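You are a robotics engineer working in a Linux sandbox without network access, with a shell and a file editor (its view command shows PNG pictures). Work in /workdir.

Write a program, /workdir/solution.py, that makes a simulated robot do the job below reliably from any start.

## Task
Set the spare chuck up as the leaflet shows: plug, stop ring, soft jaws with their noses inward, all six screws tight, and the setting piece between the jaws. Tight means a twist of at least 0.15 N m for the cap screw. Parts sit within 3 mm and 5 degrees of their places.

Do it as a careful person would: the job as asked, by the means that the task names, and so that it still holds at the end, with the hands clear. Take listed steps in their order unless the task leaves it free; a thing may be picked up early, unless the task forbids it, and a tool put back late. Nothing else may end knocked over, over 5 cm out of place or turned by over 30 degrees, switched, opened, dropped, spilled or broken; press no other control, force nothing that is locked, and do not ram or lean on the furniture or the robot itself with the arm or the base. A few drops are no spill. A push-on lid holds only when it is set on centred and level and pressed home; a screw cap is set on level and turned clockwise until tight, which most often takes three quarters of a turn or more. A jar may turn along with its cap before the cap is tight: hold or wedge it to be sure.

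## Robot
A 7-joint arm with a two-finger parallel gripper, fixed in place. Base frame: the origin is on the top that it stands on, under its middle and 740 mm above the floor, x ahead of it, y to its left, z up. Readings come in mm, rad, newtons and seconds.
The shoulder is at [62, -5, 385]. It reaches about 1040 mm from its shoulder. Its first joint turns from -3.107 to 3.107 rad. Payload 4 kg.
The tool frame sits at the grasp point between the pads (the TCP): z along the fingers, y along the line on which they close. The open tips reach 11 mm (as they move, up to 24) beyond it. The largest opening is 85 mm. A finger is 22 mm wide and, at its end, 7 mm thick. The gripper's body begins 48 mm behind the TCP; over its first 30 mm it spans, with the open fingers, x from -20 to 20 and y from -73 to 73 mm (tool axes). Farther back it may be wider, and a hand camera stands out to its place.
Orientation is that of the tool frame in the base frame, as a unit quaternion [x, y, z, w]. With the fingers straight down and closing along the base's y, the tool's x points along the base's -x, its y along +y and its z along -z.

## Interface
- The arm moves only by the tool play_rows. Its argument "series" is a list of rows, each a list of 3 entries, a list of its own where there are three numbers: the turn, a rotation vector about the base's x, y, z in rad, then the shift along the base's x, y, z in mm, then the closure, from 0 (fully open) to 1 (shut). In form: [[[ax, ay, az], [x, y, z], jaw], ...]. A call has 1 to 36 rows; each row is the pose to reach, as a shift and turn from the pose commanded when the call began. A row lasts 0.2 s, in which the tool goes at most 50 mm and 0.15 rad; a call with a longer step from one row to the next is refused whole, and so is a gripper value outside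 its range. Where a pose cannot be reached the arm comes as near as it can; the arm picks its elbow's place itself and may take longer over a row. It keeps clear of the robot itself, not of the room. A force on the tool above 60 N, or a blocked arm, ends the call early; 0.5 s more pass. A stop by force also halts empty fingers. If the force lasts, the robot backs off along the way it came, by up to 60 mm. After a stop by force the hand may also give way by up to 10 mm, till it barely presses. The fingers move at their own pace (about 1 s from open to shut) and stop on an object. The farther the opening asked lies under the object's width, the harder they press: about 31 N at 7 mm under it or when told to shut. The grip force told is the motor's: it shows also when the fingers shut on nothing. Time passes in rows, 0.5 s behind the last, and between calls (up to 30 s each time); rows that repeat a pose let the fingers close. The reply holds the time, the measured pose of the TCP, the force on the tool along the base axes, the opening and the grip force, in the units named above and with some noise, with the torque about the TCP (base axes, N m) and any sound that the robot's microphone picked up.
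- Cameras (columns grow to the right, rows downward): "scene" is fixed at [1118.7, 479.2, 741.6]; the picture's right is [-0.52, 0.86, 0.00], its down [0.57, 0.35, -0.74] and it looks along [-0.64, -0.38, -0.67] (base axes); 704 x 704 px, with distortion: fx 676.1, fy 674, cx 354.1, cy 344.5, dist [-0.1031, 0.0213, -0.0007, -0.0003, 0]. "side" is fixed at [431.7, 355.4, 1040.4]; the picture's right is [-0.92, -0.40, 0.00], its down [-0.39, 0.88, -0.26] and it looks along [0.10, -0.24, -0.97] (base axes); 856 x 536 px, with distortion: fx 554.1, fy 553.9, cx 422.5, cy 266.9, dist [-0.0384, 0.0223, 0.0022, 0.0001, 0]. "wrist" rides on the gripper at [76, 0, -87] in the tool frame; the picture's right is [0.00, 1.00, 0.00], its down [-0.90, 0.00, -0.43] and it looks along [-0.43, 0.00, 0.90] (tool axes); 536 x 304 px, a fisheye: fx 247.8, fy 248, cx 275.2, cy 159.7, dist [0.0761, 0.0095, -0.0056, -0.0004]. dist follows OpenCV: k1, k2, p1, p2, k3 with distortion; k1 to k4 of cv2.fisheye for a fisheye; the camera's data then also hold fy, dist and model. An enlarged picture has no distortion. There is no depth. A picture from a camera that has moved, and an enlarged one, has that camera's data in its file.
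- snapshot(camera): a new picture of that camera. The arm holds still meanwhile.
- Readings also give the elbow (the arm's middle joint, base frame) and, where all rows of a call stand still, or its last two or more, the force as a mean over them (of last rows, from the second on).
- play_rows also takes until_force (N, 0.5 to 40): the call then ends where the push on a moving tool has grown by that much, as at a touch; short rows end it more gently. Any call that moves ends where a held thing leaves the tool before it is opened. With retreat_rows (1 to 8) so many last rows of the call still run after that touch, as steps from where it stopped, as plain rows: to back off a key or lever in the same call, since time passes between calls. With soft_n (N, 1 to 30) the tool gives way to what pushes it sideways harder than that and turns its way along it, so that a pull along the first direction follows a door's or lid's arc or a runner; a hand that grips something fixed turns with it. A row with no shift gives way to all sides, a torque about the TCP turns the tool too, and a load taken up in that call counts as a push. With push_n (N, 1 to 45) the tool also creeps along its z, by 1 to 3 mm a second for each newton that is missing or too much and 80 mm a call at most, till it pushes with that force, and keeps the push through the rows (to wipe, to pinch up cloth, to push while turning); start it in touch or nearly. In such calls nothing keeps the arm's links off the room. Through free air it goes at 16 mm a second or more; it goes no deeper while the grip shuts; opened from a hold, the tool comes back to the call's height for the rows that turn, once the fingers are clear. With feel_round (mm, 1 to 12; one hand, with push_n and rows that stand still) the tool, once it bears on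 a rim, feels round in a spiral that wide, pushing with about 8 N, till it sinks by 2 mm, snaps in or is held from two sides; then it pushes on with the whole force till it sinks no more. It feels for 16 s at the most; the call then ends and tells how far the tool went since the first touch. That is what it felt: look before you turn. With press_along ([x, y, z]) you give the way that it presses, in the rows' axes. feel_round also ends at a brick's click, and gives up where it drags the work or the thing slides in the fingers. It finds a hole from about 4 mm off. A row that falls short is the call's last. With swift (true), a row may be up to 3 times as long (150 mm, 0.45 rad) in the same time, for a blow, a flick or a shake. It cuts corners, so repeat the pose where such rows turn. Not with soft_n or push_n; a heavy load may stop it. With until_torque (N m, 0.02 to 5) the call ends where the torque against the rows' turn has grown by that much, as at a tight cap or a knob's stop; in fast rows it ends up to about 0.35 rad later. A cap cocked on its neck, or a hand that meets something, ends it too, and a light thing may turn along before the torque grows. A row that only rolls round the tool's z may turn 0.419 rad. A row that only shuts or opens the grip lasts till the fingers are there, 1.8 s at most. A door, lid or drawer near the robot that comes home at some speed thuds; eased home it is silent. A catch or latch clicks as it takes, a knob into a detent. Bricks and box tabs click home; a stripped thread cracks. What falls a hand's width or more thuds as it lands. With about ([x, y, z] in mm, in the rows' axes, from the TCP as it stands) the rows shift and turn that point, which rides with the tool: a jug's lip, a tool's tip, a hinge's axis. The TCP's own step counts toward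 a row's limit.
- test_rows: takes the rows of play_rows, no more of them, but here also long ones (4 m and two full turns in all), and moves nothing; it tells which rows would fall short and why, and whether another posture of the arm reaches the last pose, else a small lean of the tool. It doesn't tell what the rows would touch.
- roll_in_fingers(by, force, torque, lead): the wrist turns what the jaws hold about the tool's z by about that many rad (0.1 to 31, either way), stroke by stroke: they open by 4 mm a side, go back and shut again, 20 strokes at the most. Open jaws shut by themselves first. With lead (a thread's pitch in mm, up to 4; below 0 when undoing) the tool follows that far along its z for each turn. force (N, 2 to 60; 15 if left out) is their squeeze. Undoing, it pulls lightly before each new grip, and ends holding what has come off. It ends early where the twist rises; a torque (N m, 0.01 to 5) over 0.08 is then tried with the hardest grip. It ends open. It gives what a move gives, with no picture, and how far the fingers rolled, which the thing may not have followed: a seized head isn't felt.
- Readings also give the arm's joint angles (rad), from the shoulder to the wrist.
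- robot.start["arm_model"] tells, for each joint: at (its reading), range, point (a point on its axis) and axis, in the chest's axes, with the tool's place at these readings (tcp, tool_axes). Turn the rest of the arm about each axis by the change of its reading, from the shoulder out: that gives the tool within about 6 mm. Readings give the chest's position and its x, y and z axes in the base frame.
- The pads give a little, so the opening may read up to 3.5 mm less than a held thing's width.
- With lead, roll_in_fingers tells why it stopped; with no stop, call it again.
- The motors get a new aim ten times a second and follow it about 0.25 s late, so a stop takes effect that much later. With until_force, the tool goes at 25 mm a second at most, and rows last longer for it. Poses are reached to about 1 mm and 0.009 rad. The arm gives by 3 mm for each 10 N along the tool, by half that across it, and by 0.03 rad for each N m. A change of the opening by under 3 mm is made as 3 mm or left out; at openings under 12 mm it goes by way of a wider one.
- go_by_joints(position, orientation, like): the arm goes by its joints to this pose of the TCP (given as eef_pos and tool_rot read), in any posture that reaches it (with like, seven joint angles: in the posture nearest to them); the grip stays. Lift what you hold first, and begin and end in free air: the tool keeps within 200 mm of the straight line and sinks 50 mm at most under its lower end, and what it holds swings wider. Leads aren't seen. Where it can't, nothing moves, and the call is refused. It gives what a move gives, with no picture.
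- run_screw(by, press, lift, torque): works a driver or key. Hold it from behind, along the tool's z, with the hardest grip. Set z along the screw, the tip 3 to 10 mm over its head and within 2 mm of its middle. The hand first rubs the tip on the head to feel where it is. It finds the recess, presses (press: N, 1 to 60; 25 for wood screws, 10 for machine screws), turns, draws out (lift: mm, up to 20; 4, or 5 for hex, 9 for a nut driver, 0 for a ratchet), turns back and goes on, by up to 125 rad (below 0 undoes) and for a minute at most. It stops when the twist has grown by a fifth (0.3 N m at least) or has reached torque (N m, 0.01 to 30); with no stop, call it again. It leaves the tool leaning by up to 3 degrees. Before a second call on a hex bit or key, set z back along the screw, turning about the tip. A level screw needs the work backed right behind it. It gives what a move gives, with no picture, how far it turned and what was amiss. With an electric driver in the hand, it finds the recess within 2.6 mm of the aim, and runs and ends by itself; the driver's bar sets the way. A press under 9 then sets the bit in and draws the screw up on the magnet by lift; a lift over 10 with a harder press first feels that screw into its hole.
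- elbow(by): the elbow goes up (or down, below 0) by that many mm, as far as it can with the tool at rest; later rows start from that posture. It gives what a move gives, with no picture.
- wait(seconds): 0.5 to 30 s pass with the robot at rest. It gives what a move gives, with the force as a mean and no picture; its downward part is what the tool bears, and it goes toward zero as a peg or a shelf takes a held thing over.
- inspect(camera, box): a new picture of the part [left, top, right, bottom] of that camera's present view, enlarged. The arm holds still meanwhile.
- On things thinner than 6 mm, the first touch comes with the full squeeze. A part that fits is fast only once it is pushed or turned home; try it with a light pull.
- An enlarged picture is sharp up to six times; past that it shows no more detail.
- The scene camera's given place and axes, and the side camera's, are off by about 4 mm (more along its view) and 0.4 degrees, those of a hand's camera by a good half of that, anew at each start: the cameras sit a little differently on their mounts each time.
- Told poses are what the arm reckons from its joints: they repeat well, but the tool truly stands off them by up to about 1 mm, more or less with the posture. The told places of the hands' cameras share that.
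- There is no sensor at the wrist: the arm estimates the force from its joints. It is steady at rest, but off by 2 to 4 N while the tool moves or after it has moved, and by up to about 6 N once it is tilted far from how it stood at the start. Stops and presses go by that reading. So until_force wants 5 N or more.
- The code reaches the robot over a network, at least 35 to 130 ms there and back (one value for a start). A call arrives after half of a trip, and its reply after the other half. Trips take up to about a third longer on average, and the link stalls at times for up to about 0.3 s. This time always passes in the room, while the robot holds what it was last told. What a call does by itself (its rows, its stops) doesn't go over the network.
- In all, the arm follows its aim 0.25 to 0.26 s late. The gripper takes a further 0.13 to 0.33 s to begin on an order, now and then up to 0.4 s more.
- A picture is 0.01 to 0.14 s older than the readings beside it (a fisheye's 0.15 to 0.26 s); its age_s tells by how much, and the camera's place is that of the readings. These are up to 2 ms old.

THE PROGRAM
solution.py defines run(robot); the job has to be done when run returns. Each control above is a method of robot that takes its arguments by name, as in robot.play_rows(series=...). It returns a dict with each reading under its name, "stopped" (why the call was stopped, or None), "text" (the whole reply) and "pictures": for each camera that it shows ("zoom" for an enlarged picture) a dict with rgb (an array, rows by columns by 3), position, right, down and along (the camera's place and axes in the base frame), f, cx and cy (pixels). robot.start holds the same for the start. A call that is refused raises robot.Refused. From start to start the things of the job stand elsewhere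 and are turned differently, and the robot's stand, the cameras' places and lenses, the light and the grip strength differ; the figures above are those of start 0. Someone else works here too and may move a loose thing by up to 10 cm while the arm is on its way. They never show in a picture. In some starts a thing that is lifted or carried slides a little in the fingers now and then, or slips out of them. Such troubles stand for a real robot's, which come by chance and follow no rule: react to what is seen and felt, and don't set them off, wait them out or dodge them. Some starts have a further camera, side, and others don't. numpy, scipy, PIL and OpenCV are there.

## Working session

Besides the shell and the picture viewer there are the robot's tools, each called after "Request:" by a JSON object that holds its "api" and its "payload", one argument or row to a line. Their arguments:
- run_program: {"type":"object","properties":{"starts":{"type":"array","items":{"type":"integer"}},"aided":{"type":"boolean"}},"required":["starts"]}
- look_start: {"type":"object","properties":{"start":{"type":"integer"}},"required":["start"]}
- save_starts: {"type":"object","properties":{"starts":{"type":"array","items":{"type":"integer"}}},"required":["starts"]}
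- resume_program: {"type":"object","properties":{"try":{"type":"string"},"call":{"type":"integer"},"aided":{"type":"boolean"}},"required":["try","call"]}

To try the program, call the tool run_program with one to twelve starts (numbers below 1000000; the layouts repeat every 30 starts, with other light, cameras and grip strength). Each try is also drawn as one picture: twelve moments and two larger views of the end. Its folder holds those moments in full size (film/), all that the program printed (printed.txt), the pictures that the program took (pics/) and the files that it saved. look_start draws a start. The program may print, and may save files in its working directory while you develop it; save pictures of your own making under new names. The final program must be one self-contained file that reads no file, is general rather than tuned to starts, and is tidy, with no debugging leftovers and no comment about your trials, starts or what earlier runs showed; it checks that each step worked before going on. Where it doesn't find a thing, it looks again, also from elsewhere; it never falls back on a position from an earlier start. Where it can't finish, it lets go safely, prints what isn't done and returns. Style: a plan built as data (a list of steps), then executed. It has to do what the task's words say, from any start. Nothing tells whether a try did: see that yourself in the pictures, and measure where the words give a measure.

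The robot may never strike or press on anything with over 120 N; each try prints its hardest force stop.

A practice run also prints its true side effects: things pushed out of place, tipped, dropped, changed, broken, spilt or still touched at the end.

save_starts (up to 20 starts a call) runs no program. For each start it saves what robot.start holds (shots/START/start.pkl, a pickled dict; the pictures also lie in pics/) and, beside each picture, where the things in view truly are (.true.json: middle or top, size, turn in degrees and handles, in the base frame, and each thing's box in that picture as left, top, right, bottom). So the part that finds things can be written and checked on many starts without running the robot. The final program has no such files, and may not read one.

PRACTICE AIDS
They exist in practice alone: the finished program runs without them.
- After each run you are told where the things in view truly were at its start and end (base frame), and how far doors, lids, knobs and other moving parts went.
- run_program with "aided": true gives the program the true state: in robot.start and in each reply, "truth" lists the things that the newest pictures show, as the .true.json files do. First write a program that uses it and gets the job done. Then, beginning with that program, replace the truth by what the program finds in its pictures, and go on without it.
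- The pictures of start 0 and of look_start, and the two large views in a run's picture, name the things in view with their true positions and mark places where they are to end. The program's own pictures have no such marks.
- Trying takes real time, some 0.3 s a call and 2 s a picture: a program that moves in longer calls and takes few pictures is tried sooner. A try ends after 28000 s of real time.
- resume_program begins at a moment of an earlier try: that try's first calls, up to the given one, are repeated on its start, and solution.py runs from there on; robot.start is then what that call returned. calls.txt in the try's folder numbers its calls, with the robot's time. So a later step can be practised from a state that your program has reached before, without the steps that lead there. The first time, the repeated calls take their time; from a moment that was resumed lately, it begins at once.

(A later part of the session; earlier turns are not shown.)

```bash
cd /workdir; cat src/f_planning.py
```

```text
# ---------------------------------------------------------------- what stands where, and how to take hold of it

STAND_OFF = 45.0                                   # from where the hand looks at a thing to where it grips it
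CARRYING_HEIGHT = 52.0                             # of a load's underside: just over the loose parts
HANDY_REACH = (280.0, 700.0)                       # distances from the shoulder between which a thing can be gripped any way
TILTS = [0] + [sign * degrees for degrees in (6, 12, 18, 24, 30, 38, 46, 54) for sign in (1, -1)]

# A way to hold a thing: the tool's pose in the thing's frame, the width gripped, the opening to come in with,
# and a rank that is higher for a poorer hold.
Hold = namedtuple("Hold", "tool width opening rank")

# Where a thing is to go, in which stance: it is guided over the last `entry` mm, let go `drop` mm over its place,
# and has to end within `play` mm of it. `turns` counts the turns about the vertical that are as good as this one.
Seat = namedtuple("Seat", "stance place turns entry drop play")


def variants(shape, place, turns):
    return [turned(place, 2 * np.pi * k / turns * Z, carry(place, shape.middle * Z)) for k in range(turns)]


@functools.cache
def holds(stance):
    """All ways to hold a thing that rests like this; the pads close level and may lean along their width."""
    found = []
    for (rank, grip), degrees in itertools.product(enumerate(stance.grips), TILTS):
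        if abs(degrees) > grip.lean:
            continue
        tilt = degrees * DEG
        sine, cosine = abs(np.sin(tilt)), np.cos(tilt)
        from_end = max((grip.depth - 11 * sine) / cosine, 0.6 * grip.depth)
        off_middle = np.sign(tilt) * (11 - (grip.depth - from_end * cosine) / max(sine, 1e-6))
        for way in grip.ways or np.arange(24) * 15 * DEG:
            axes = hand_axes(way - np.pi / 2, tilt)
            tool = pose(carry(stance.rest, grip.point) + axes @ (off_middle, 0, from_end - tip_reach(grip.width)), axes)
            opening = min(grip.width + (9 if grip.width < 15 else 14), 85)
            found.append(Hold(inverse(stance.rest) @ tool, grip.width, opening, 4 * rank))
    return found


def backed(tool, distance):
    return shifted(tool, -distance * tool[:3, 2])


def strain(linkage, tool):
    """How awkward a pose is for the arm; infinite where it is out of reach."""
    joints, tilt = linkage.posture(tool), angle_between(-Z, tool[:3, 2]) / DEG
    if joints is None or tilt > max(TILTS) + 3:
        return np.inf
    return tilt / (6 if tool[2, 0] > 0 else 8) + max(tilt - 38, 0) / 2 + 8 * max(0.6 - joints[3], joints[3] - 2.48, 0) + 0.3 * abs(joints[6]) + abs(joints[2])


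def crowding(linkage, stations, bodies, least=0.8):
    """How tight it is for the hand at these (pose, opening); infinite where it has less than the least room or does not reach."""
    hand = np.vstack([carry(tool, hand_points(opening)) for tool, opening in stations])
    room = clearance(hand, bodies, 10)
    if min(room, hand[:, 2].min()) < least or any(linkage.posture(tool) is None for tool, _ in stations[1:]):
        return np.inf
    return (10 - room) ** 2 / 25


def cheapest(options, rough_cost, further_cost):
    """The option with the least sum of two costs, or None; the second is only worked out where it can matter."""
    best, least = None, np.inf
    for cost, option in sorted(((rough_cost(option), option) for option in options), key=lambda entry: entry[0]):
        if cost >= least:
            break
        cost += further_cost(option)
        if cost < least:
            best, least = option, cost
    return best


def best_variant(linkage, seat, hold, bodies, least=-0.5):
    """The turn of the seat that is handiest with this hold and leaves the hand the least room, or None."""
    def tool(place, height):
        return shifted(place, (seat.drop + height) * Z) @ hold.tool

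    return cheapest(variants(seat.stance.shape, seat.place, seat.turns), lambda place: strain(linkage, tool(place, 0)), lambda place: crowding(
        linkage, [(tool(place, 0), hold.width), (tool(place, 0), hold.width + 7), (tool(place, STAND_OFF), hold.width + 7)], bodies, least))


def reluctance(tool, failed):
    """What it costs to try a pose that is like some that have failed."""
    failures = sum(distance < 30 and angle < 20 * DEG for distance, angle in (gap(tool, other) for other in failed))
    return (0, 3, 10, np.inf)[min(failures, 3)]


def choose_hold(linkage, sighting, seats, bodies, near, failed=()):
    """The first of the seats that some hold serves: the thing's pose, the handiest such hold and that seat, or None.

    Holds that are turned like the pose `near` are preferred, and those like the `failed` poses are shunned.
    """
    stance = sighting.stance
    places = variants(stance.shape, sighting.pose, 2 if stance.quarters and stance.turns == 2 else 1)
    options = list(itertools.product(places, holds(stance)))
    tools = [place @ hold.tool for place, hold in options]
    ranks = [hold.rank + strain(linkage, tool) + 0.5 * min(gap(tool, near)[1], 1) + reluctance(tool, failed)
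             for tool, (_, hold) in zip(tools, options)]

    @functools.cache
    def taking(at):
        tool, hold = tools[at], options[at][1]
        return crowding(linkage, [(tool, hold.opening), (tool, hold.width), (backed(tool, 15), hold.opening),
                                  (backed(tool, STAND_OFF), hold.opening), (shifted(tool, 40 * Z), hold.width)], bodies)

    def placing(at, seat):
        hold = options[at][1]
        place = best_variant(linkage, seat, hold, bodies, 0.8) if taking(at) < np.inf else None
        return np.inf if place is None else 0.4 * strain(linkage, shifted(place, seat.drop * Z) @ hold.tool)

    usable = [at for at in np.argsort(ranks) if ranks[at] < np.inf]
    for seat in seats if any(taking(at) < np.inf for at in usable) else ():
        best = cheapest(usable, ranks.__getitem__, lambda at: taking(at) + placing(at, seat))
        if best is not None:
            return (*options[best], seat)
    return None


def choose_push(linkage, sighting, bodies, failed):
    """Where the shut fingers start and end a push that brings a thing out into the open, or None."""
    shape = sighting.stance.shape
    points, middle = carry(sighting.pose, shape.points[::3]), carry(sighting.pose, shape.middle)
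    floor, surroundings = points[:, 2].min(), grid(X, Y, shape.radius + 14, 4)

    def frees(angle, length):
        ground = terrain(middle + length * towards(angle) + surroundings, bodies)
        path = np.vstack([points + share * length * towards(angle) + 2 * Z for share in np.linspace(0, 1, 9)])
        return np.ptp(ground) < 2 and clearance(path, bodies) > -1.5

    def ends(push):
        (angle, length), turn, tilt, aside = push
        way, axes = towards(angle), hand_axes(angle + turn * DEG, tilt * DEG)
        tips = box((-11, -7, tip_reach(0) - 12), (11, 7, tip_reach(0))) @ axes.T
        ahead, beside = (points - middle) @ way, np.abs((points - middle) @ np.cross(Z, way) - aside)
        start = middle + (ahead[beside < max(13, beside.min() + 1)].min() - (tips @ way).max() - 3) * way + aside * np.cross(Z, way)
        start[2] = floor + 2.5 - tips[:, 2].min()
        return pose(start, axes), pose(start + length * way, axes)

    def effort(push):
        (angle, length), _, _, aside = push
        reach = np.linalg.norm((middle + length * towards(angle) - linkage.shoulder)[:2])
        return length / 6 + abs(aside) / 3 + max(HANDY_REACH[0] - reach, reach - HANDY_REACH[1], 0) / 2

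    def tightness(push):
        first, last = ends(push)
        stations = [between(first, last, share) for share in np.linspace(0, 1, 7)]
        stations += [backed(tool, distance) for tool in (first, last) for distance in (15, STAND_OFF)]
        return strain(linkage, first) + 3 * reluctance(first, failed) + 3 * crowding(linkage, [(tool, 0) for tool in stations], bodies)

    moves = [(degrees * DEG, length) for degrees in range(0, 360, 10) for length in (25, 40, 60, 85, 120) if frees(degrees * DEG, length)]
    push = cheapest(itertools.product(moves, (0, 90, 180, 270), (0, 18, -18, 36, -36), (0, 5, -5, 9, -9)), effort, tightness)
    return push and ends(push)


def among(sighting, others):
    return any(sighting is other for other in others)


class Bench:
    """What is known of the things on the bench. Its frame lies under the chuck, with y towards the front edge."""

    def __init__(self, frame):
        self.frame = frame
        self.fixed = [Solid(corners) for corners in ROBOT_STAND]
        self.fitted, self.loose = [], []
        self.in_holes = []                         # the screws and the key, as they stand in their holders
        self.mistakes = []                         # sightings that a closer look or a grip did not bear out

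    def bodies(self, without=()):
        others = [seen for seen in self.fitted + self.loose if not among(seen, without)]
        return self.fixed + [body for seen in others for body in seen.stance.shape.bodies(seen.pose)]

    def known(self, name):
        """The sightings of things with this name: first what lies in the way on the chuck, then the surest."""
        return sorted((seen for seen in self.loose if seen.stance.name == name), key=lambda seen: (anchor(seen)[2] < FACE, -seen.score))

    def on_bench(self, point):
        x, y, _ = carry(inverse(self.frame), point)
        return abs(x) < 520 and -245 < y < 270

    def is_news(self, view, sighting):
        """Whether a sighting lies on the bench, and not on the line of sight of a like thing that is known already."""
        point = anchor(sighting)
        return self.on_bench(point) and all(
            np.linalg.norm(view.project(anchor(seen)) - view.project(point)) > seen.stance.half.min() * view.scale(point)
            for seen in self.fitted + self.loose if seen.stance.name == sighting.stance.name)

    def doubts(self, sighting):
        """How often a like sighting has proved wrong."""
        return sum(seen.stance is sighting.stance and np.linalg.norm(anchor(seen) - anchor(sighting)) < 12 for seen in self.mistakes)

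    def free_holes(self, name):
        """The places in the thing's holder in which none is known to stand."""
        bodies = self.bodies()
        return [hole for hole in self.in_holes if hole.stance.name == name and clearance(anchor(hole)[None], bodies) > 0]

    def forget(self, sighting):
        self.loose = [seen for seen in self.loose if seen is not sighting]

    def note(self, sighting):
        """Takes in a sighting, unless a surer one fills its place."""
        def covers(one, other):
            top = carry(inverse(footing(other.stance, other.pose)) @ footing(one.stance, one.pose), one.stance.top)
            return (np.abs(top[:, :2]) < 0.8 * other.stance.half).all(axis=1).any()

        def piled(one, other):
            return max(one.score, other.score) > 1 and min(one.score, other.score) > 0.45 and apart(one.pose, other.pose) > 14

        rivals = [seen for seen in self.loose if (covers(seen, sighting) or covers(sighting, seen)) and not piled(seen, sighting)]
        if all(seen.score < sighting.score for seen in rivals):
            self.loose = [seen for seen in self.loose if not among(seen, rivals)] + [sighting]

    def scan(self, view, stances):
        """Notes the things that a wide picture shows on the bench."""
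        for stance in stances:
            for sighting in sightings(view, stance, self.frame[:3, 3], 600, self.bodies(without=self.known(stance.name))):
                middle = carry(sighting.pose, stance.shape.middle)
                if sighting.score > 0.42 and self.on_bench(middle) and clearance(middle[None], self.fixed) > 2:
                    self.note(sighting)

    def free_spots(self, sighting, linkage):
        """Places, well apart, with room to put a thing down and grip it anew, the handiest first."""
        bodies, room = self.bodies(without=[sighting]), sighting.stance.shape.radius + 25
        spots = [carry(self.frame, (x, y, 0)) for x in range(-340, 341, 40) for y in range(-120, 121, 40)]
        rooms = [clearance(spot + np.array([5 * Z, 60 * Z]), bodies, room + 40) for spot in spots]
        costs = [abs(np.linalg.norm((spot - linkage.shoulder)[:2]) - 560) + 0.3 * np.linalg.norm(spot - anchor(sighting)) - 2 * free
                 for spot, free in zip(spots, rooms)]
        chosen = []
        for at in np.argsort(costs):
            if rooms[at] > room and all(np.linalg.norm(spots[at] - other) > 70 for other in chosen):
                chosen.append(spots[at])
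        return chosen

    def advances(self, sighting, seat, linkage):
        """Places that bring a thing on: free spots where it stands a quarter turn more upright, or else its seat."""
        stances = [stance for stance in stances_of(sighting.stance.name) if stance.quarters == sighting.stance.quarters - 1]
        if not stances:
            return [seat, seat._replace(drop=seat.drop + 7)] if seat.entry > seat.drop + 10 else [seat]
        return [Seat(stance, level(*spot) @ stance.rest, 24, drop, drop, 8)
                for drop, spot, stance in itertools.product((0, 6, 12), self.free_spots(sighting, linkage)[:3], stances)]

    def clearings(self, sighting, linkage):
        """Free spots to which a thing may be moved as it lies, to be gripped anew."""
        stances = stances_of(sighting.stance.name)
        stance = sighting.stance if sighting.stance in stances else stances[0]
        for drop, spot, aside in itertools.product((0, 6), self.free_spots(sighting, linkage)[:3], (60, -60, 0, 100, -100, 180)):
            yaw = heading(linkage.shoulder - spot) - heading(stance.rest[:3, 2]) + aside * DEG
            yield Seat(stance, level(*spot, yaw) @ stance.rest, 1, drop, drop, 8)

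    def route(self, start, end, radius):
        """Up to two places by which to carry a load, so that it is over bare bench for as much of the way as may be."""
        bodies, footprint = self.bodies(), np.vstack([np.zeros(3), circle((0, 0, 0), radius, 6)[0]])

        def risk(first, last):
            points = line(first, last, 10)[0]
            uneven = np.ptp(terrain(points[:, None] + footprint, bodies), axis=1)
            return (3 + np.minimum(uneven, 30) + 30 * (carry(inverse(self.frame), points)[:, 1] > FRONT_MARGIN)).sum()

        start, end = start * (1, 1, 0), end * (1, 1, 0)
        feet = [foot for reach in (80, 115, 150) for foot in circle(end, reach, 12)[0]
                if terrain(circle(foot, radius + 20, 16)[0], bodies).max() < 15]
        routes = [[foot] if not aside else [(start + foot) / 2 + aside * np.cross(Z, unit(foot - start)), foot]
                  for foot in feet for aside in (0, 45, -45, 90, -90)]
        return min([[], *routes], key=lambda route: 15 * len(route) + sum(map(risk, [start, *route], [*route, end]))
                   + (200 if not route and terrain(end, bodies) > CARRYING_HEIGHT else 0))
```

```bash
cd /workdir; cat src/g_handling.py
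```

```text
# ---------------------------------------------------------------- handling

Load = namedtuple("Load", "stance hold")
OFFSETS = 0.9 * np.array([0 * X, X, -X, Y, -Y, 2 * X, -2 * X])


class Mover:
    """Moves the hand and its load over the bench."""

    def __init__(self, robot):
        self.arm = Arm(robot)
        self.home = self.arm.aim
        self.bench = Bench(level(*self.home[:2, 3], 0))
        self.load = None
        self.astray = None                         # the last known place of a thing that has gone missing

    @property
    def held(self):
        """The pose of what the fingers hold."""
        return self.arm.tool @ inverse(self.load.hold.tool)

    def correct_hold(self, tool):
        """Takes in that the tool has this pose in the frame of the held thing."""
        self.load = self.load._replace(hold=self.load.hold._replace(tool=tool))

    def check_grip(self):
        if self.load and self.arm.opening < self.load.hold.width - 4:
            (stance, hold), self.astray, self.load = self.load, carry(self.held, self.load.stance.anchor), None
            self.arm.grip(hold.width + 7)
            raise Slip(f"the {stance.name} slipped out of the fingers")

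    def expect_free(self, stopped):
        """Checks that a move met nothing and lost nothing."""
        if stopped:
            self.arm.rest()
        self.check_grip()
        if stopped:
            raise Trouble(f"the arm was stopped: {stopped}")

    def outline(self):
        """Points all over the hand and its load, in the tool frame."""
        points = hand_points(self.arm.opening)
        if self.load:
            points = np.vstack([points, carry(inverse(self.load.hold.tool), self.load.stance.shape.points[::3])])
        return points

    def raised(self, tool, height, nearly=False):
        """The pose drawn back until the hand and its load are at that height, or None if that cannot be done.

        With `nearly` it will do if the arm comes as near to it as it can.
        """
        points, bodies, linkage = self.outline(), self.bench.bodies(), self.arm.linkage
        rise = height - carry(tool, points)[:, 2].min()
        if rise <= 2 or nearly:
            return tool if rise <= 2 else shifted(tool, rise * Z)
        inward = unit((linkage.shoulder - tool[:3, 3]) * (1, 1, 0))
        room = min(clearance(carry(tool, points), bodies) - 1, 5)
        for way in (Z, -tool[:3, 2], Z + 0.5 * inward, Z - 0.5 * inward):
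            path = [shifted(tool, share * rise * way / max(way[2], 0.3)) for share in (0.25, 0.5, 0.75, 1)]
            if all(linkage.posture(step) is not None and clearance(carry(step, points), bodies) > room for step in path):
                return path[-1]
        return None

    def free_between(self, first, last):
        """Whether a move from one set of joint angles to another keeps clear of everything."""
        points, bodies, linkage = self.outline(), self.bench.bodies(), self.arm.linkage
        least = min(POLE_GAP, linkage.pole_gap(*linkage.links(first)[:2])) - 10
        for joints in np.linspace(first, last, 6 + int(25 * np.abs(last - first).max())):
            hand = carry(linkage.forward(joints), points)
            if hand[:, 2].min() < 44 or clearance(hand, bodies) < 10 or linkage.pole_gap(*linkage.links(joints)[:2]) < least:
                return False
        return True

    def ways(self, goal):
        """Ways to a pose or to one over it, the lowest and plainest first: where to rise to, and where to go from there."""
        halts = [pose(carry(self.bench.frame, (0, 60, 280)), hand_axes(yaw * DEG)) for yaw in range(0, 360, 60)]
        for nearly, between_ends in itertools.product((False, True), ([[]], [[halt] for halt in halts])):
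            for height in (0, CARRYING_HEIGHT, 70, 100, 128, 150, 180, 230, 290, 350):
                start, end = self.raised(self.arm.aim, height, nearly), self.raised(goal, height)
                if start is not None and end is not None:
                    yield from ((start, [*halt, end]) for halt in between_ends)

    def cross(self, goal):
        """Goes to a pose, or to one over it, no higher than it takes to pass what stands between; tells whether it could."""
        arm = self.arm
        for start, poses in self.ways(goal):
            postures = [arm.linkage.posture(tool) for tool in poses]
            if all(joints is not None for joints in postures) and all(
                    map(self.free_between, [arm.linkage.follow(arm.joints, start), *postures], postures)):
                if start is not arm.aim:
                    self.expect_free(arm.move(start))
                for tool, joints in zip(poses, postures):
                    self.expect_free(arm.swing_to(tool, joints))
                return True
        return False

    def travel(self, goal):
        if not self.cross(goal):
            raise Trouble("there is no free way for the hand")
        if gap(self.arm.aim, goal)[0] > 0.01:
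            self.expect_free(self.arm.move(goal, rests=1))

    def bring(self, goal):
        """Travels with a load, low and over bare bench as far as may be, so that it would land flat if it slipped."""
        arm, (stance, hold) = self.arm, self.load
        middle = carry(inverse(hold.tool), stance.shape.middle)
        start, end = carry(arm.aim, middle), carry(goal, middle)
        if np.linalg.norm((end - start)[:2]) > 80 and carry(self.held, stance.shape.corners)[:, 2].min() < 80:
            for place in self.bench.route(start, end, stance.half.max()):
                height = CARRYING_HEIGHT - carry(goal, self.outline())[:, 2].min()
                halt = shifted(goal, (place - end) * (1, 1, 0) + height * Z)
                if arm.linkage.posture(halt, spare=15) is not None:
                    self.cross(halt)
        self.travel(goal)

    def overlook(self, point, distance):
        """A wide picture of the bench round a point, from the hand's camera; None if the arm cannot get there."""
        arm, bodies, options = self.arm, self.bench.bodies(), []
        for tilt, yaw in itertools.product((25, 10, 40, -5), range(0, 360, 30)):
            camera = pose(axes=hand_axes(yaw * DEG, tilt * DEG)) @ arm.mount
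            tool = pose(point - distance * camera[:3, 2], camera[:3, :3]) @ inverse(arm.mount)
            joints = arm.linkage.posture(tool, spare=15)
            if joints is not None and clearance(carry(tool, hand_points(85)), bodies, 25) >= 25:
                options.append((np.abs(joints - arm.joints).max() + abs(tilt - 25) / 10, tool))
        for _, tool in sorted(options, key=lambda option: option[0])[:12:4]:
            with contextlib.suppress(Trouble):
                self.travel(tool)
                arm.grip(85)
                return arm.look(point, 0.65 * distance)
        return None


class Handler(Mover):
    """Finds, takes and sets down things."""

    def __init__(self, robot):
        super().__init__(robot)
        self.missing = {}                          # for each name, the last places where such a thing was lost
        self.hemmed_in = []                        # sightings that the hand cannot get at just now
        self.tried = []                            # poses for a grip or a push that were aimed at since the last thing was fitted

    def close_look(self, sighting):
        return self.arm.look(carry(sighting.pose, sighting.stance.shape.middle), sighting.stance.shape.radius + 18)

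    def search(self, name, point, distance):
        """Looks round a point from above and notes the thing if it is there, however it lies."""
        bench, bodies = self.bench, self.bench.bodies()
        point = np.array([*point[:2], min(terrain(point, bodies), FACE)])
        wide = self.overlook(point, distance)
        if wide is None:
            return
        for hole in bench.free_holes(name):
            if np.linalg.norm((anchor(hole) - point)[:2]) < 90:
                fit = pin_down(self.close_look(hole), hole.stance, footing(hole.stance, hole.pose), 5, bodies)
                if fit.quality > SURE_FIT:
                    bench.note(Sighting(hole.stance, fit.pose, 1 + fit.quality))
                    return
        peaks = [peak for stance in stances_of(name) for peak in edge_peaks(wide, stance, point, 0.6 * distance, bodies)]
        tried, best = [], Sighting(None, None, FAIR_FIT)
        for peak in sorted(peaks, key=lambda peak: np.linalg.norm((anchor(peak) - point)[:2]) / 1500 - peak.score):
            if len(tried) == 7 or best.score > SURE_FIT + 0.1:
                break
            if bench.is_news(wide, peak) and all(np.linalg.norm((anchor(peak) - other)[:2]) > 16 for other in tried):
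                tried.append(anchor(peak))
                view = self.close_look(peak)
                found = identify(view, peak, bodies)
                found = found._replace(score=found.score - 0.12 * bench.doubts(found) * (found.score < SURE_FIT + 0.1))
                if found.score > best.score and bench.is_news(view, found):
                    best = found
        if best.stance:
            bench.note(best._replace(score=1 + best.score, fallen=True))

    def lookouts(self, name):
        """Points from which to look for a thing: where one was lost, its holder, then all over the bench."""
        lost = self.missing.get(name, [])[::-1] + [anchor(hole) for hole in self.bench.free_holes(name)[:1]]
        spread = [carry(self.bench.frame, (x, y, 0)) for x in (0, 170, -170, 340, -340) for y in (130, -100)]
        return lost + sorted(spread, key=lambda point: min((np.linalg.norm(point - place) for place in lost), default=0))

    def dislodge(self, sighting):
        """Pushes a thing that the fingers cannot get round into the open."""
        arm = self.arm
        push = choose_push(arm.linkage, sighting, self.bench.bodies(without=[sighting]), self.tried)
        if push:
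            start, end = push
            self.tried.append(start)
            arm.grip(0)
            self.travel(backed(start, STAND_OFF))
            self.bench.forget(sighting)
            if not arm.feel_to(start):
                arm.feel_to(end, force=10)
            self.astray = anchor(sighting) + (arm.tool - start)[:3, 3]
            self.expect_free(arm.move(backed(arm.aim, STAND_OFF)))

    def candidates(self, name):
        """Sightings of the thing, for as long as more can be found; one that has gone astray is sought first."""
        lookouts, pushes, self.hemmed_in = self.lookouts(name), 3, []
        while True:
            if self.astray is not None:
                point, self.astray = self.astray, None
                self.missing[name] = [place for place in self.missing.get(name, []) if np.linalg.norm(place - point) > 60] + [point]
                self.search(name, point, 280)
            known = [seen for seen in self.bench.known(name) if not among(seen, self.hemmed_in)]
            if known:
                yield known[0]
            elif self.hemmed_in and pushes:
                pushes -= 1
                self.dislodge(self.hemmed_in.pop(0))
            elif lookouts:
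                self.search(name, lookouts.pop(0), 340)
            else:
                return

    def disown(self, sighting):
        """Takes in that the thing is not as it was sighted."""
        self.bench.mistakes.append(sighting)
        self.astray = anchor(sighting)

    def examine(self, sighting):
        """A close look at a sighting, which is corrected, or dropped if the thing is not there."""
        stance, view = sighting.stance, self.close_look(sighting)
        self.bench.forget(sighting)
        bodies, fallen = self.bench.bodies(), sighting.fallen or stance in TOPPLED
        fit = pin_down(view, stance, footing(stance, sighting.pose), min(stance.half.min() + 1, 14), bodies)
        found = Sighting(stance, fit.pose, fit.quality)
        if found.score < 0.85 if fallen else FAIR_FIT < found.score < SURE_FIT:
            found = max(found, identify(view, sighting, bodies), key=lambda seen: seen.score + 0.05 * (seen is found))
        if found.score < FAIR_FIT or not self.bench.is_news(view, found):
            self.disown(sighting)
            return None
        found = found._replace(score=1 + found.score, fallen=fallen)
        self.bench.note(found)
        return found

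    def plan_hold(self, sighting, seat, failed):
        """The thing's pose, a hold on it and the most direct target that the hold serves, or None."""
        arm, bench, bodies = self.arm, self.bench, self.bench.bodies(without=[sighting])

        def leads_on(target):
            there = Sighting(target.stance, target.place, 0)
            return choose_hold(arm.linkage, there, bench.advances(there, seat, arm.linkage), bodies, arm.aim) is not None

        direct, indirect = bench.advances(sighting, seat, arm.linkage), filter(leads_on, bench.clearings(sighting, arm.linkage))
        uncertain = sighting.stance.quarters and (bench.doubts(sighting) or anchor(sighting)[2] > FACE)
        targets = itertools.chain(indirect, direct) if uncertain else itertools.chain(direct, indirect)
        return choose_hold(arm.linkage, sighting, targets, bodies, arm.aim, failed)

    def approach(self, sighting, seat):
        """Brings the open hand over a thing. Gives its exact sighting, a hold and the target served, or None."""
        arm, failed = self.arm, self.tried
        for looks in range(5):
            plan = self.plan_hold(sighting, seat, failed)
            if plan is None:
                self.hemmed_in.append(sighting)
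                return None
            place, hold, target = plan
            stand_off, self.tried = backed(place @ hold.tool, STAND_OFF), [*failed, place @ hold.tool]
            distance, angle = gap(arm.aim, stand_off)
            if looks and distance < 20 * looks and angle < 20 * DEG:
                self.bench.forget(sighting)
                return sighting._replace(pose=place), hold, target
            self.travel(stand_off)
            arm.grip(hold.opening)
            sighting = self.examine(sighting)
            if sighting is None:
                return None
        self.bench.forget(sighting)
        return None

    def take(self, sighting, hold):
        arm, stance = self.arm, sighting.stance
        tool = sighting.pose @ hold.tool
        if abs(arm.opening - hold.opening) > 3:
            arm.grip(hold.opening)
        if gap(arm.aim, backed(tool, STAND_OFF))[1] > 3 * DEG:
            self.expect_free(arm.move(backed(tool, STAND_OFF)))
        touched = arm.feel_to(backed(tool, 32), tool)
        if not touched:
            arm.grip(0)
        if touched or not -3.5 < arm.opening - hold.width < 2:
            arm.grip(hold.opening)
            arm.move(backed(tool, STAND_OFF))
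            self.disown(sighting)
            raise Trouble(f"the fingers did not get hold of the {stance.name}")
        self.load = Load(stance, hold._replace(tool=hold.tool @ pose((inverse(tool) @ arm.tool)[:3, 3] * (1, 0, 1))))
        lowest = carry(sighting.pose, stance.shape.corners)[:, 2].min()
        self.expect_free(arm.move(shifted(tool, np.clip(CARRYING_HEIGHT - lowest, 25, 40) * Z), speed=75))

    def fetch(self, name, seat):
        """Gets a thing of that name into the fingers, held so that it can be put on the seat."""
        if self.load and best_variant(self.arm.linkage, seat, self.load.hold, self.bench.bodies()) is not None:
            return seat
        if self.load:
            self.put_aside()
        for sighting in itertools.islice(self.candidates(name), 12):
            found = self.approach(sighting, seat)
            if found:
                sighting, hold, target = found
                self.take(sighting, hold)
                if target.place is seat.place:
                    return target
                self.bench.note(Sighting(target.stance, self.set_down(target), 2, True))
        raise Trouble(f"no {name} was found that the hand can take")

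    def put_aside(self):
        """Sets what the fingers hold down on a free spot."""
        linkage, (stance, hold) = self.arm.linkage, self.load
        for spot, other in itertools.product(self.bench.free_spots(Sighting(stance, self.held, 0), linkage), stances_of(stance.name)):
            target = Seat(other, level(*spot) @ other.rest, 24, 6, 6, 8)
            if best_variant(linkage, target, hold, self.bench.bodies()) is not None:
                self.bench.note(Sighting(other, self.set_down(target), 2, True))
                return

    def check_hold(self):
        """Measures how the thing lies in the fingers."""
        arm, stance = self.arm, self.load.stance
        view = arm.look(carry(self.held, stance.shape.middle), stance.shape.radius + 12)
        self.check_grip()
        fit, point = fit_in_fingers(view, stance.shape, self.held, arm.tool), carry(self.held, stance.anchor)
        if fit.quality > FAIR_FIT:
            turn = rotvec((fit.pose @ inverse(self.held))[:3, :3])
            slide = likeliest_slide(view, point, carry(fit.pose, stance.anchor) - point, 45 / stance.shape.radius)
            place = shifted(turned(self.held, turn if np.linalg.norm(turn) > 2.5 * DEG else turn / 2, point), slide)
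            self.correct_hold(inverse(place) @ arm.tool)

    def set_down(self, seat):
        """Puts what the fingers hold on the seat and lets go. Gives the pose meant."""
        arm, (stance, hold) = self.arm, self.load
        place = best_variant(arm.linkage, seat, hold, self.bench.bodies())
        if place is None:
            raise Trouble(f"the {stance.name} is not held so that it can be set down")

        def over(height, offset=np.zeros(3)):
            tool = shifted(place, height * Z) @ self.load.hold.tool
            return shifted(tool, rot((heading(tool[:3, 1]) - np.pi / 2) * Z) @ offset)

        try:
            self.bring(over(seat.entry + 13))
            for offset in OFFSETS:
                if stance is not KEY_IN_STAND:
                    self.check_hold()
                if arm.linkage.posture(over(seat.drop), spare=-2) is None:
                    raise Trouble(f"the {stance.name} has turned in the fingers")
                self.expect_free(arm.move(over(seat.entry + 13, offset), over(seat.entry + 4, offset), speed=40, rests=1))
                arm.feel_to(over(seat.drop or -2.5, offset), force=8, speed=15)
                self.check_grip()
                if (self.held - place)[2, 3] < seat.drop + seat.play:
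                    break
                self.expect_free(arm.move(over(seat.entry + 13, offset), rests=1))
            else:
                raise Trouble(f"the {stance.name} does not go into its place")
        except Slip:
            if np.linalg.norm((self.astray - carry(place, stance.anchor))[:2]) > 15:
                raise
        self.load = self.astray = None
        arm.grip(hold.width + 7)
        self.expect_free(arm.move(shifted(arm.aim, STAND_OFF * Z), rests=1))
        return place

    def confirm(self, seat, place):
        """Checks that a thing that was set down sits in its place; if it does not, it counts as loose again."""
        arm, shape, bodies = self.arm, seat.stance.shape, self.bench.bodies()
        for lift in (0, 25):
            if lift:
                self.expect_free(arm.move(shifted(arm.aim, lift * Z)))
                arm.grip(85)
            view = self.close_look(Sighting(seat.stance, place, 1))
            guesses = [place, *best_guesses(view, shape, [place], grid(X, Y, 5, 0.7), 1.0, [*view.screens, *bodies])]
            fit = best_fit(refine(view, shape, guess, NEARLY_LEVEL, screens=bodies) for guess in guesses)
            miss, ray = (fit.pose - place)[:3, 3], unit(place[:3, 3] - view.eye)
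            near = np.linalg.norm(miss - 0.6 * (miss @ ray) * ray) < seat.play
            upright = angle_between(fit.pose[:3, 2], Z) < 3 * DEG and not (shape is SCREW and shank_shows(view, place, bodies))
            if fit.quality > FAIR_FIT and near and upright:
                self.bench.fitted.append(Sighting(seat.stance, place, 2))
                self.tried = []
                return
        self.bench.note(Sighting(seat.stance, place, 2, True))
        raise Trouble(f"the {seat.stance.name} does not sit in its place")
```

```bash
cd /workdir; cat src/h_job.py src/x_dev.py
```

```text
# ---------------------------------------------------------------- the job

HEAD_LOOSE, HEAD_TIGHT = 111.3, 105.7              # heights of a screw's head, dropped in and tight
SOCKET, PITCH = 4.4, 1.25
PASSING_HEIGHT = 130.0                             # of the key's tip, as it crosses the screws
STROKE = 246.5 * DEG                               # four flats of the socket and the key's play in it
PROOF = 36 * DEG                                   # a tight screw stops the key again within this turn
SUNK = 1.7                                         # a tip that stops less than this over the socket's floor is in it
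PHASES = np.array([0, 10, 20, 30, -10, -20]) * DEG
NUDGES = 0.9 * np.array([X, Y, -X, -Y])
TIGHTENING_TORQUE = 0.4
SLACK = 5 * DEG                                    # a turn back that stays within the key's play in the socket
MOST_SLIDE = 9.0                                   # a key that has slid further in the fingers is taken anew


class Job(Handler):
    """The steps of the plan."""

    def __init__(self, robot):
        super().__init__(robot)
        self.chuck = None
        self.asides = itertools.cycle((0, 0.3, -0.3))
        self.key_sighted = False
        self.floors = {}                           # the heights of the sockets' floors, as last felt

    def wide_views(self):
        """The newest pictures of the fixed cameras."""
        return [self.arm.view(self.arm.cameras[camera], camera) for camera in self.arm.corrections]

    def look_again(self):
        """Draws the hand back to another place and takes new pictures with the fixed cameras."""
        arm = self.arm
        self.withdraw(330)
        bearing = heading(self.home[:3, 3] - arm.linkage.shoulder) + next(self.asides)
        self.travel(pose(arm.linkage.shoulder + 340 * towards(bearing) + 90 * Z, hand_axes(bearing + np.pi)))
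        arm.renew_pictures()
        if self.chuck is not None:
            self.correct_cameras()

    def spot(self, stance):
        """The pose of a fixture, from the wide picture that shows it best."""
        fixed = self.bench.fixed
        found = [seen for view in self.wide_views() for seen in sightings(view, stance, self.bench.frame[:3, 3], 600, fixed)
                 if seen.score > 0.2 and clearance(carry(seen.pose, [stance.shape.middle]), fixed) > 10]
        if not found:
            raise Trouble(f"the {stance.name} is not in sight")
        return max(found, key=lambda seen: seen.score).pose

    def find_bench(self):
        """Tells from the chuck's plate and the leaflet behind it how the bench lies."""
        bench, views = self.bench, self.wide_views()
        bench.fixed = bench.fixed[:len(ROBOT_STAND)]
        pairs = [[pin_down(view, stance, footing(CHUCK_BODY, seen.pose), 10) for stance in (WHOLE_CHUCK, BASE_PLATE)]
                 for view in views for seen in sightings(view, CHUCK_BODY, np.zeros(3), 1000, bench.fixed)[:3]]
        chuck, plate = max(pairs, key=lambda pair: pair[0].quality + pair[1].quality, default=[Fit(None, 0.0)] * 2)
        if chuck.quality + plate.quality < 1:
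            raise Trouble("the chuck is not in sight")
        middle = chuck.pose[:3, 3] * (1, 1, 0)
        leaflet = best_fit(find_leaflet(view, middle) for view in views)
        if leaflet.quality < 0.25:
            raise Trouble("the leaflet is not in sight")
        front = max((*plate.pose[:3, :2].T, *-plate.pose[:3, :2].T), key=lambda way: way @ (middle - carry(leaflet.pose, 100 * Y)))
        bench.frame = level(*middle, heading(front) - np.pi / 2)
        bench.fixed += [LEAFLET.at(leaflet.pose), *(body.at(bench.frame) for body in BACKDROP)]

    def measure_chuck(self):
        """Finds the chuck, then measures it and the place of the hand's camera from four sides."""
        arm, bench = self.arm, self.bench
        self.find_bench()
        foot, views, places = bench.frame, [], []
        for bearing in sorted((-60, -140, -220, -300), reverse=arm.joints[6] > 0):
            self.travel(pose(foot[:3, 3] + 175 * Z, hand_axes(heading(foot[:3, 3] - arm.linkage.shoulder) + bearing * DEG)))
            views.append(arm.look(foot[:3, 3] + 75 * Z, 100))
            if not places:
                foot = footing(CHUCK_BODY, pin_down(views[0], CHUCK_BODY, foot, 36).pose)
            places.append(pin_down(views[-1], WHOLE_CHUCK, foot, 14, turning=not places).pose)
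            foot = footing(WHOLE_CHUCK, places[0])
        chuck, mount, quality = calibrate(views, places, arm.mount)
        if quality < 0.55:
            raise Trouble("the chuck could not be measured")
        self.chuck, arm.mount, bench.frame[:2, 3] = chuck, mount, chuck[:2, 3]
        bench.fixed += CHUCK.bodies(chuck) + PLATE.bodies(bench.frame)[:1]
        self.correct_cameras()

    def correct_cameras(self):
        """Sets the places of the fixed cameras right by the measured chuck."""
        for camera, view in zip(self.arm.corrections, self.wide_views()):
            fit = pin_down(view, WHOLE_CHUCK, footing(WHOLE_CHUCK, self.chuck), 28, turning=False)
            if fit.quality > FAIR_FIT:
                self.arm.corrections[camera] += (self.chuck - fit.pose)[:3, 3]

    def measure_holder(self, stance, content, holes, *margins):
        """Measures the screw block or the key's stand from close by, and notes what should stand in its holes."""
        def contents(place):
            return [Sighting(content, place @ level(*hole, 0) @ content.rest, 0.9) for hole in holes]

        bench, rough = self.bench, self.spot(stance)
        self.overlook(rough[:3, 3] + 20 * Z, 280)
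        screens = [body for seen in contents(rough) for body in content.shape.bodies(seen.pose)]
        fit = pin_down(self.close_look(Sighting(stance, rough, 1)), stance, rough, 14, screens)
        if fit.quality < 0.4:
            raise Trouble(f"the {stance.name} could not be measured")
        standing = contents(fit.pose)
        bench.fixed += stance.shape.bodies(fit.pose) + [margin.at(fit.pose) for margin in margins]
        bench.in_holes += standing
        bench.loose += standing

    def find_parts(self):
        for view in self.wide_views():
            self.bench.scan(view, AS_LAID_OUT)

    def count_parts(self, name, count):
        """Looks from above, for as long as fewer such things are known than the job takes."""
        for point in self.lookouts(name):
            if len(self.bench.known(name)) < count:
                self.search(name, point, 340)
        if len(self.bench.known(name)) < count:
            raise Trouble(f"a {name} is missing")

    def fit_part(self, seat):
        seat = self.fetch(seat.stance.name, seat._replace(place=self.chuck @ seat.place))
        self.confirm(seat, self.set_down(seat))

    def start_afresh(self):
        """Puts aside a thing that would not go in, so that its place can be searched for what is in the way."""
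        if self.load:
            place = self.held[:3, 3]
            self.put_aside()
            self.astray = place

    @property
    def key_seat(self):
        place = next(hole.pose for hole in self.bench.in_holes if hole.stance is KEY_IN_STAND)
        return Seat(KEY_IN_STAND, place, 1, 34, 0, 17)

    def key_at(self, tip, yaw):
        """The tool's pose that holds the key upright with its tip there."""
        return level(*tip, yaw) @ self.load.hold.tool

    def stow_key(self, seat):
        """Puts the key in its stand, to be taken anew."""
        self.key_sighted = False
        self.bench.note(Sighting(KEY_IN_STAND, self.set_down(seat), 2))

    def take_key(self):
        """Gets the key into the fingers from its stand, unless it is there, and makes sure where its tip is."""
        while not self.load or self.load.stance is not KEY_IN_STAND:
            self.key_sighted = False
            seat = self.fetch("key", self.key_seat._replace(turns=24))
            if self.load.stance is not KEY_IN_STAND:
                self.stow_key(seat)
        if not self.key_sighted:
            self.sight_key()
            self.key_sighted, self.tried = True, []

    def sight_key(self):
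        """Measures how the key lies in the fingers: from the side, half a turn apart, so that the camera's errors cancel."""
        arm, here, bodies = self.arm, self.held[:3, 3], self.bench.bodies()
        eye = camera_pose(arm.cameras["scene"])[:3, 3]

        def poses(tip, aside):
            yaw = heading(eye - tip) + np.pi / 2 + aside * DEG
            return sorted((self.key_at(tip, yaw + half) for half in (0, np.pi)), key=lambda tool: gap(tool, arm.aim)[1])

        for tip in (np.array([*here[:2], terrain(circle(here, 20)[0], bodies).max() + 18]), carry(self.chuck, 135 * Z)):
            aside = cheapest((0, 25, -25), lambda aside: abs(aside) / 6, lambda aside: sum(strain(arm.linkage, tool) for tool in poses(tip, aside)))
            measured = []
            for tool in poses(tip, aside) if aside is not None else ():
                self.travel(tool)
                view = arm.look(carry(self.held, 55 * Z), 75, "scene")
                view.screens = hand_screens(arm.opening, arm.tool)
                fit = fit_in_fingers(view, KEY, self.held, arm.tool)
                if fit.quality > 0.35:
                    measured.append(inverse(fit.pose) @ arm.tool)
            if len(measured) == 2:
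                self.correct_hold(between(*measured, 0.5))
                return
        raise Trouble("the key cannot be made out in the fingers")

    def lower_key(self, point, yaw, passing, hover, depth):
        """Brings the key's tip over a point, at least at a passing height, and gives how far over the point it touches."""
        arm = self.arm
        passing = max(passing, self.held[2, 3])
        lifted, over = shifted(arm.aim, (passing - self.held[2, 3]) * Z), self.key_at((*point[:2], passing), yaw)
        self.expect_free(arm.move(lifted, lifted, over, self.key_at(point + hover * Z, yaw), rests=1))
        touched = arm.feel_to(self.key_at(point - depth * Z, yaw), force=6, speed=15)
        self.check_grip()
        if not touched:
            raise Trouble("the key's tip meets nothing")
        return self.held[2, 3] - point[2]

    def touch_off(self, ledge, yaw):
        """Measures how far the key stands out of the fingers, by a touch on the chuck's face."""
        further = self.lower_key(ledge, yaw, PASSING_HEIGHT, 22, 12)
        self.expect_free(self.arm.move(shifted(self.arm.aim, (PASSING_HEIGHT - FACE) * Z)))
        if further > 14:
            raise Trouble("the key has shifted in the fingers")
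        self.correct_hold(level(0, 0, further) @ self.load.hold.tool)

    def tap(self, floor, yaw):
        """Lowers the key into a socket with its floor there; gives how far over that the tip was stopped."""
        passing = max(floor[2] + SOCKET, JAW_TOP) + 3
        return self.lower_key(floor, yaw, passing, passing - floor[2], 5)

    def engage(self, floor, yaw, ledge, in_step):
        """Taps until the key sinks into the socket; gives the place of its tip and its yaw there."""
        height = self.tap(floor, yaw) if in_step else np.inf
        if height < SUNK:
            return floor + height * Z, yaw
        for phases in (PHASES, PHASES + 5 * DEG) * 3:
            self.touch_off(ledge, yaw)
            heights = []
            for nudge, phase in [*((0, phase) for phase in phases), *((nudge, 0) for nudge in NUDGES)]:
                heights.append(self.tap(floor + nudge, yaw + phase))
                if heights[-1] < SUNK:
                    return floor + nudge + heights[-1] * Z, yaw + phase
                if heights[-1] > SOCKET + 1.6:
                    break
            else:
                nudged = heights[-len(NUDGES):]
                if np.ptp(nudged) > 0.8:
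                    floor = floor + 0.7 * NUDGES[np.argmin(nudged)]
                else:
                    self.sight_key()
                    self.bring(self.key_at((*ledge[:2], PASSING_HEIGHT), yaw))
        raise Trouble("the key does not find the socket")

    def turn_key(self, floor, yaw, start, end, step):
        """Turns the key in the socket from one angle towards another; gives the angle reached and whether the twist rose."""
        def at(turn):
            return self.key_at(floor - PITCH * turn / (2 * np.pi) * Z, yaw - turn)

        turns = np.linspace(start, end, 1 + round((end - start) / step))[1:]
        stopped = self.arm.play([at(turn) for turn in turns], until_torque=TIGHTENING_TORQUE)
        self.check_grip()
        if stopped:
            end = (yaw - heading(self.held[:3, 0]) + 0.5) % (2 * np.pi) - 0.5 - SLACK
            self.expect_free(self.arm.move(at(end), rests=1))
        return end, bool(stopped)

    def drive(self, spot, ledge):
        """Turns a screw in, stroke by stroke, until it is tight or the key has slid too far; tells whether it is tight.

        It is tight when the twist rises twice running with its head down on the jaw.
        """
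        arm, in_step, self.key_sighted = self.arm, False, False
        floor = carry(self.chuck, (*spot, self.floors.get(spot, HEAD_LOOSE - SOCKET)))
        yaw = heading(floor - arm.linkage.shoulder) + np.pi - heading(-self.load.hold.tool[:3, 0]) + 100 * DEG
        self.bring(self.key_at((*ledge[:2], PASSING_HEIGHT), yaw))
        for stroke in range(14):
            floor, yaw = self.engage(floor, yaw, ledge, in_step)
            if stroke > 3 and floor[2] > JAW_TOP - 1.2:
                break
            turn, stiff = self.turn_key(floor, yaw, 0, STROKE, 8.2 * DEG)
            in_step = not stiff
            if stiff:
                turn, stiff = self.turn_key(floor, yaw, turn, turn + PROOF, 4 * DEG)
            floor[2] = self.floors[spot] = floor[2] - PITCH * turn / (2 * np.pi)
            tight = stiff and floor[2] < HEAD_TIGHT - SOCKET + 1.2
            if tight or (self.load.hold.tool - holds(KEY_IN_STAND)[0].tool)[2, 3] > MOST_SLIDE:
                self.expect_free(arm.move(shifted(arm.aim, 28 * Z), speed=60))
                self.key_sighted = True
                return tight
            back = [self.key_at(floor + (SOCKET + 3) * Z, yaw - left) for left in np.arange(0, turn, 8.2 * DEG)[::-1]]
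            self.expect_free(arm.play([shifted(arm.aim, (SOCKET + 3) * Z)] * 2 + back))
        raise Trouble("the screw does not get tight")

    def tighten(self, spot, ledge):
        for _ in range(8):
            self.take_key()
            if self.drive(spot, carry(self.chuck, ledge)):
                return
            self.stow_key(self.key_seat._replace(turns=24))
        raise Trouble("the key keeps sliding in the fingers")

    def return_key(self):
        self.take_key()
        self.key_sighted = False
        fits = best_variant(self.arm.linkage, self.key_seat, self.load.hold, self.bench.bodies()) is not None
        seat = self.key_seat if fits else self.key_seat._replace(turns=2)
        self.confirm(seat, self.set_down(seat))

    def withdraw(self, height=200):
        clear = self.raised(self.arm.aim, height)
        self.travel(self.home if clear is None else clear)

    def give_up(self):
        """Puts down what the fingers hold and takes the hand clear."""
        with contextlib.suppress(Trouble):
            if self.load and self.load.stance is KEY_IN_STAND:
                self.set_down(self.key_seat._replace(turns=2))
        with contextlib.suppress(Trouble):
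            if self.load:
                self.put_aside()
        with contextlib.suppress(Trouble):
            self.withdraw()


PIECE_UP, RING_UP, JAW_UP, PLUG_UP = AS_LAID_OUT
JAW_PLACES = [level(0, 0, 0, third) @ level(JAW_RADIUS, 0, MASTER_TOP) for third in THIRDS]
SCREW_SPOTS = [(tuple(carry(place, (x, 0, 0))[:2]), 44 * towards(third + np.pi / 3) + FACE * Z)
               for place, third in zip(JAW_PLACES, THIRDS) for x in JAW_HOLES]

# A step that does not work is tried again, after its `remedy` if it has one.
Step = namedtuple("Step", "what action arguments remedy", defaults=[(), None])
PLAN = [
    Step("measure the chuck", Job.measure_chuck, [], Job.look_again),
    Step("measure the screw block", Job.measure_holder, [SCREW_BLOCK, SCREW_IN_BLOCK, BLOCK_HOLES, BLOCK_MARGIN], Job.look_again),
    Step("measure the key's stand", Job.measure_holder, [STAND, KEY_IN_STAND, [(0, 0)]], Job.look_again),
    Step("find the parts", Job.find_parts),
    *[Step(f"make sure of the {name}", Job.count_parts, [name, count])
      for name, count in (("plug", 1), ("stop ring", 1), ("soft jaw", 3), ("setting piece", 1))],
    Step("put the plug in the bore", Job.fit_part, [Seat(PLUG_UP, level(0, 0, 54), 24, 16, 0, 2.5)], Job.start_afresh),
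    Step("put the stop ring on the plug", Job.fit_part, [Seat(RING_UP, level(0, 0, FACE), 24, 14, 5, 2.5)], Job.start_afresh),
    *[Step(f"set soft jaw {number}, nose inward", Job.fit_part, [Seat(JAW_UP, place, 1, 3, 0, 1.7)], Job.start_afresh)
      for number, place in enumerate(JAW_PLACES, 1)],
    *[Step(f"put in screw {number}", Job.fit_part, [Seat(SCREW_IN_BLOCK, level(*spot, HEAD_LOOSE - 33), 24, 29, 7, 3)], Job.start_afresh)
      for number, (spot, _) in enumerate(SCREW_SPOTS, 1)],
    Step("take the key", Job.take_key),
    *[Step(f"tighten screw {number}", Job.tighten, spots) for number, spots in enumerate(SCREW_SPOTS, 1)],
    Step("put the key back in its stand", Job.return_key),
    Step("put the setting piece between the jaws", Job.fit_part, [Seat(PIECE_UP, level(0, 0, 86), 24, 21, 0, 2.5)], Job.start_afresh),
    Step("take the hand clear", Job.withdraw),
]
TRIES = 10


def run(robot):
    job = Job(robot)
    for index, step in enumerate(PLAN):
        for attempt in range(TRIES):
            try:
                if attempt and step.remedy:
                    step.remedy(job)
                step.action(job, *step.arguments)
                break
            except Trouble as trouble:
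                print(f"Trying to {step.what}: {trouble}.")
        else:
            job.give_up()
            print("Not done:", "; ".join(left.what for left in PLAN[index:]))
            return
    print("The chuck is set up.")

# dev hooks
import pickle, time, sys
np.set_printoptions(precision=2, suppress=True, linewidth=190)
_count = [0]
def overlay(v, sh, T, screens=(), k=1.0):
    im = cv2.resize((255*(v.rgb[:, :, ::-1]/255.)**.7).astype(np.uint8), None, fx=k, fy=k, interpolation=cv2.INTER_CUBIC)
    for u in (v.project(carry(T, sh.visible(T, v.eye, [*v.screens, *screens])[0]))+.5)*k-.5:
        cv2.circle(im, tuple(int(x) for x in np.clip(np.round(u), -9999, 9999)), 1, (0, 255, 0), -1)
    return im
def show(tag, v, sh, T, screens=()):
    _count[0] += 1
    cv2.imwrite('o%03d_%s.jpg' % (_count[0], tag.replace(' ', '_')), overlay(v, sh, T, screens))
    return _count[0]
def brief(T): return '%s rv%s' % (T[:3, 3].round(2), np.degrees(rotvec(T[:3, :3])).round(1))
def hand(T): return '%s yaw%.0f tilt%.0f' % (T[:3, 3].round(1), np.degrees(heading(T[:3, 1])) - 90, np.degrees(np.arcsin(-T[2, 0])))
SHAPES = {id(v): k for k, v in list(globals().items()) if isinstance(v, Shape)}
```

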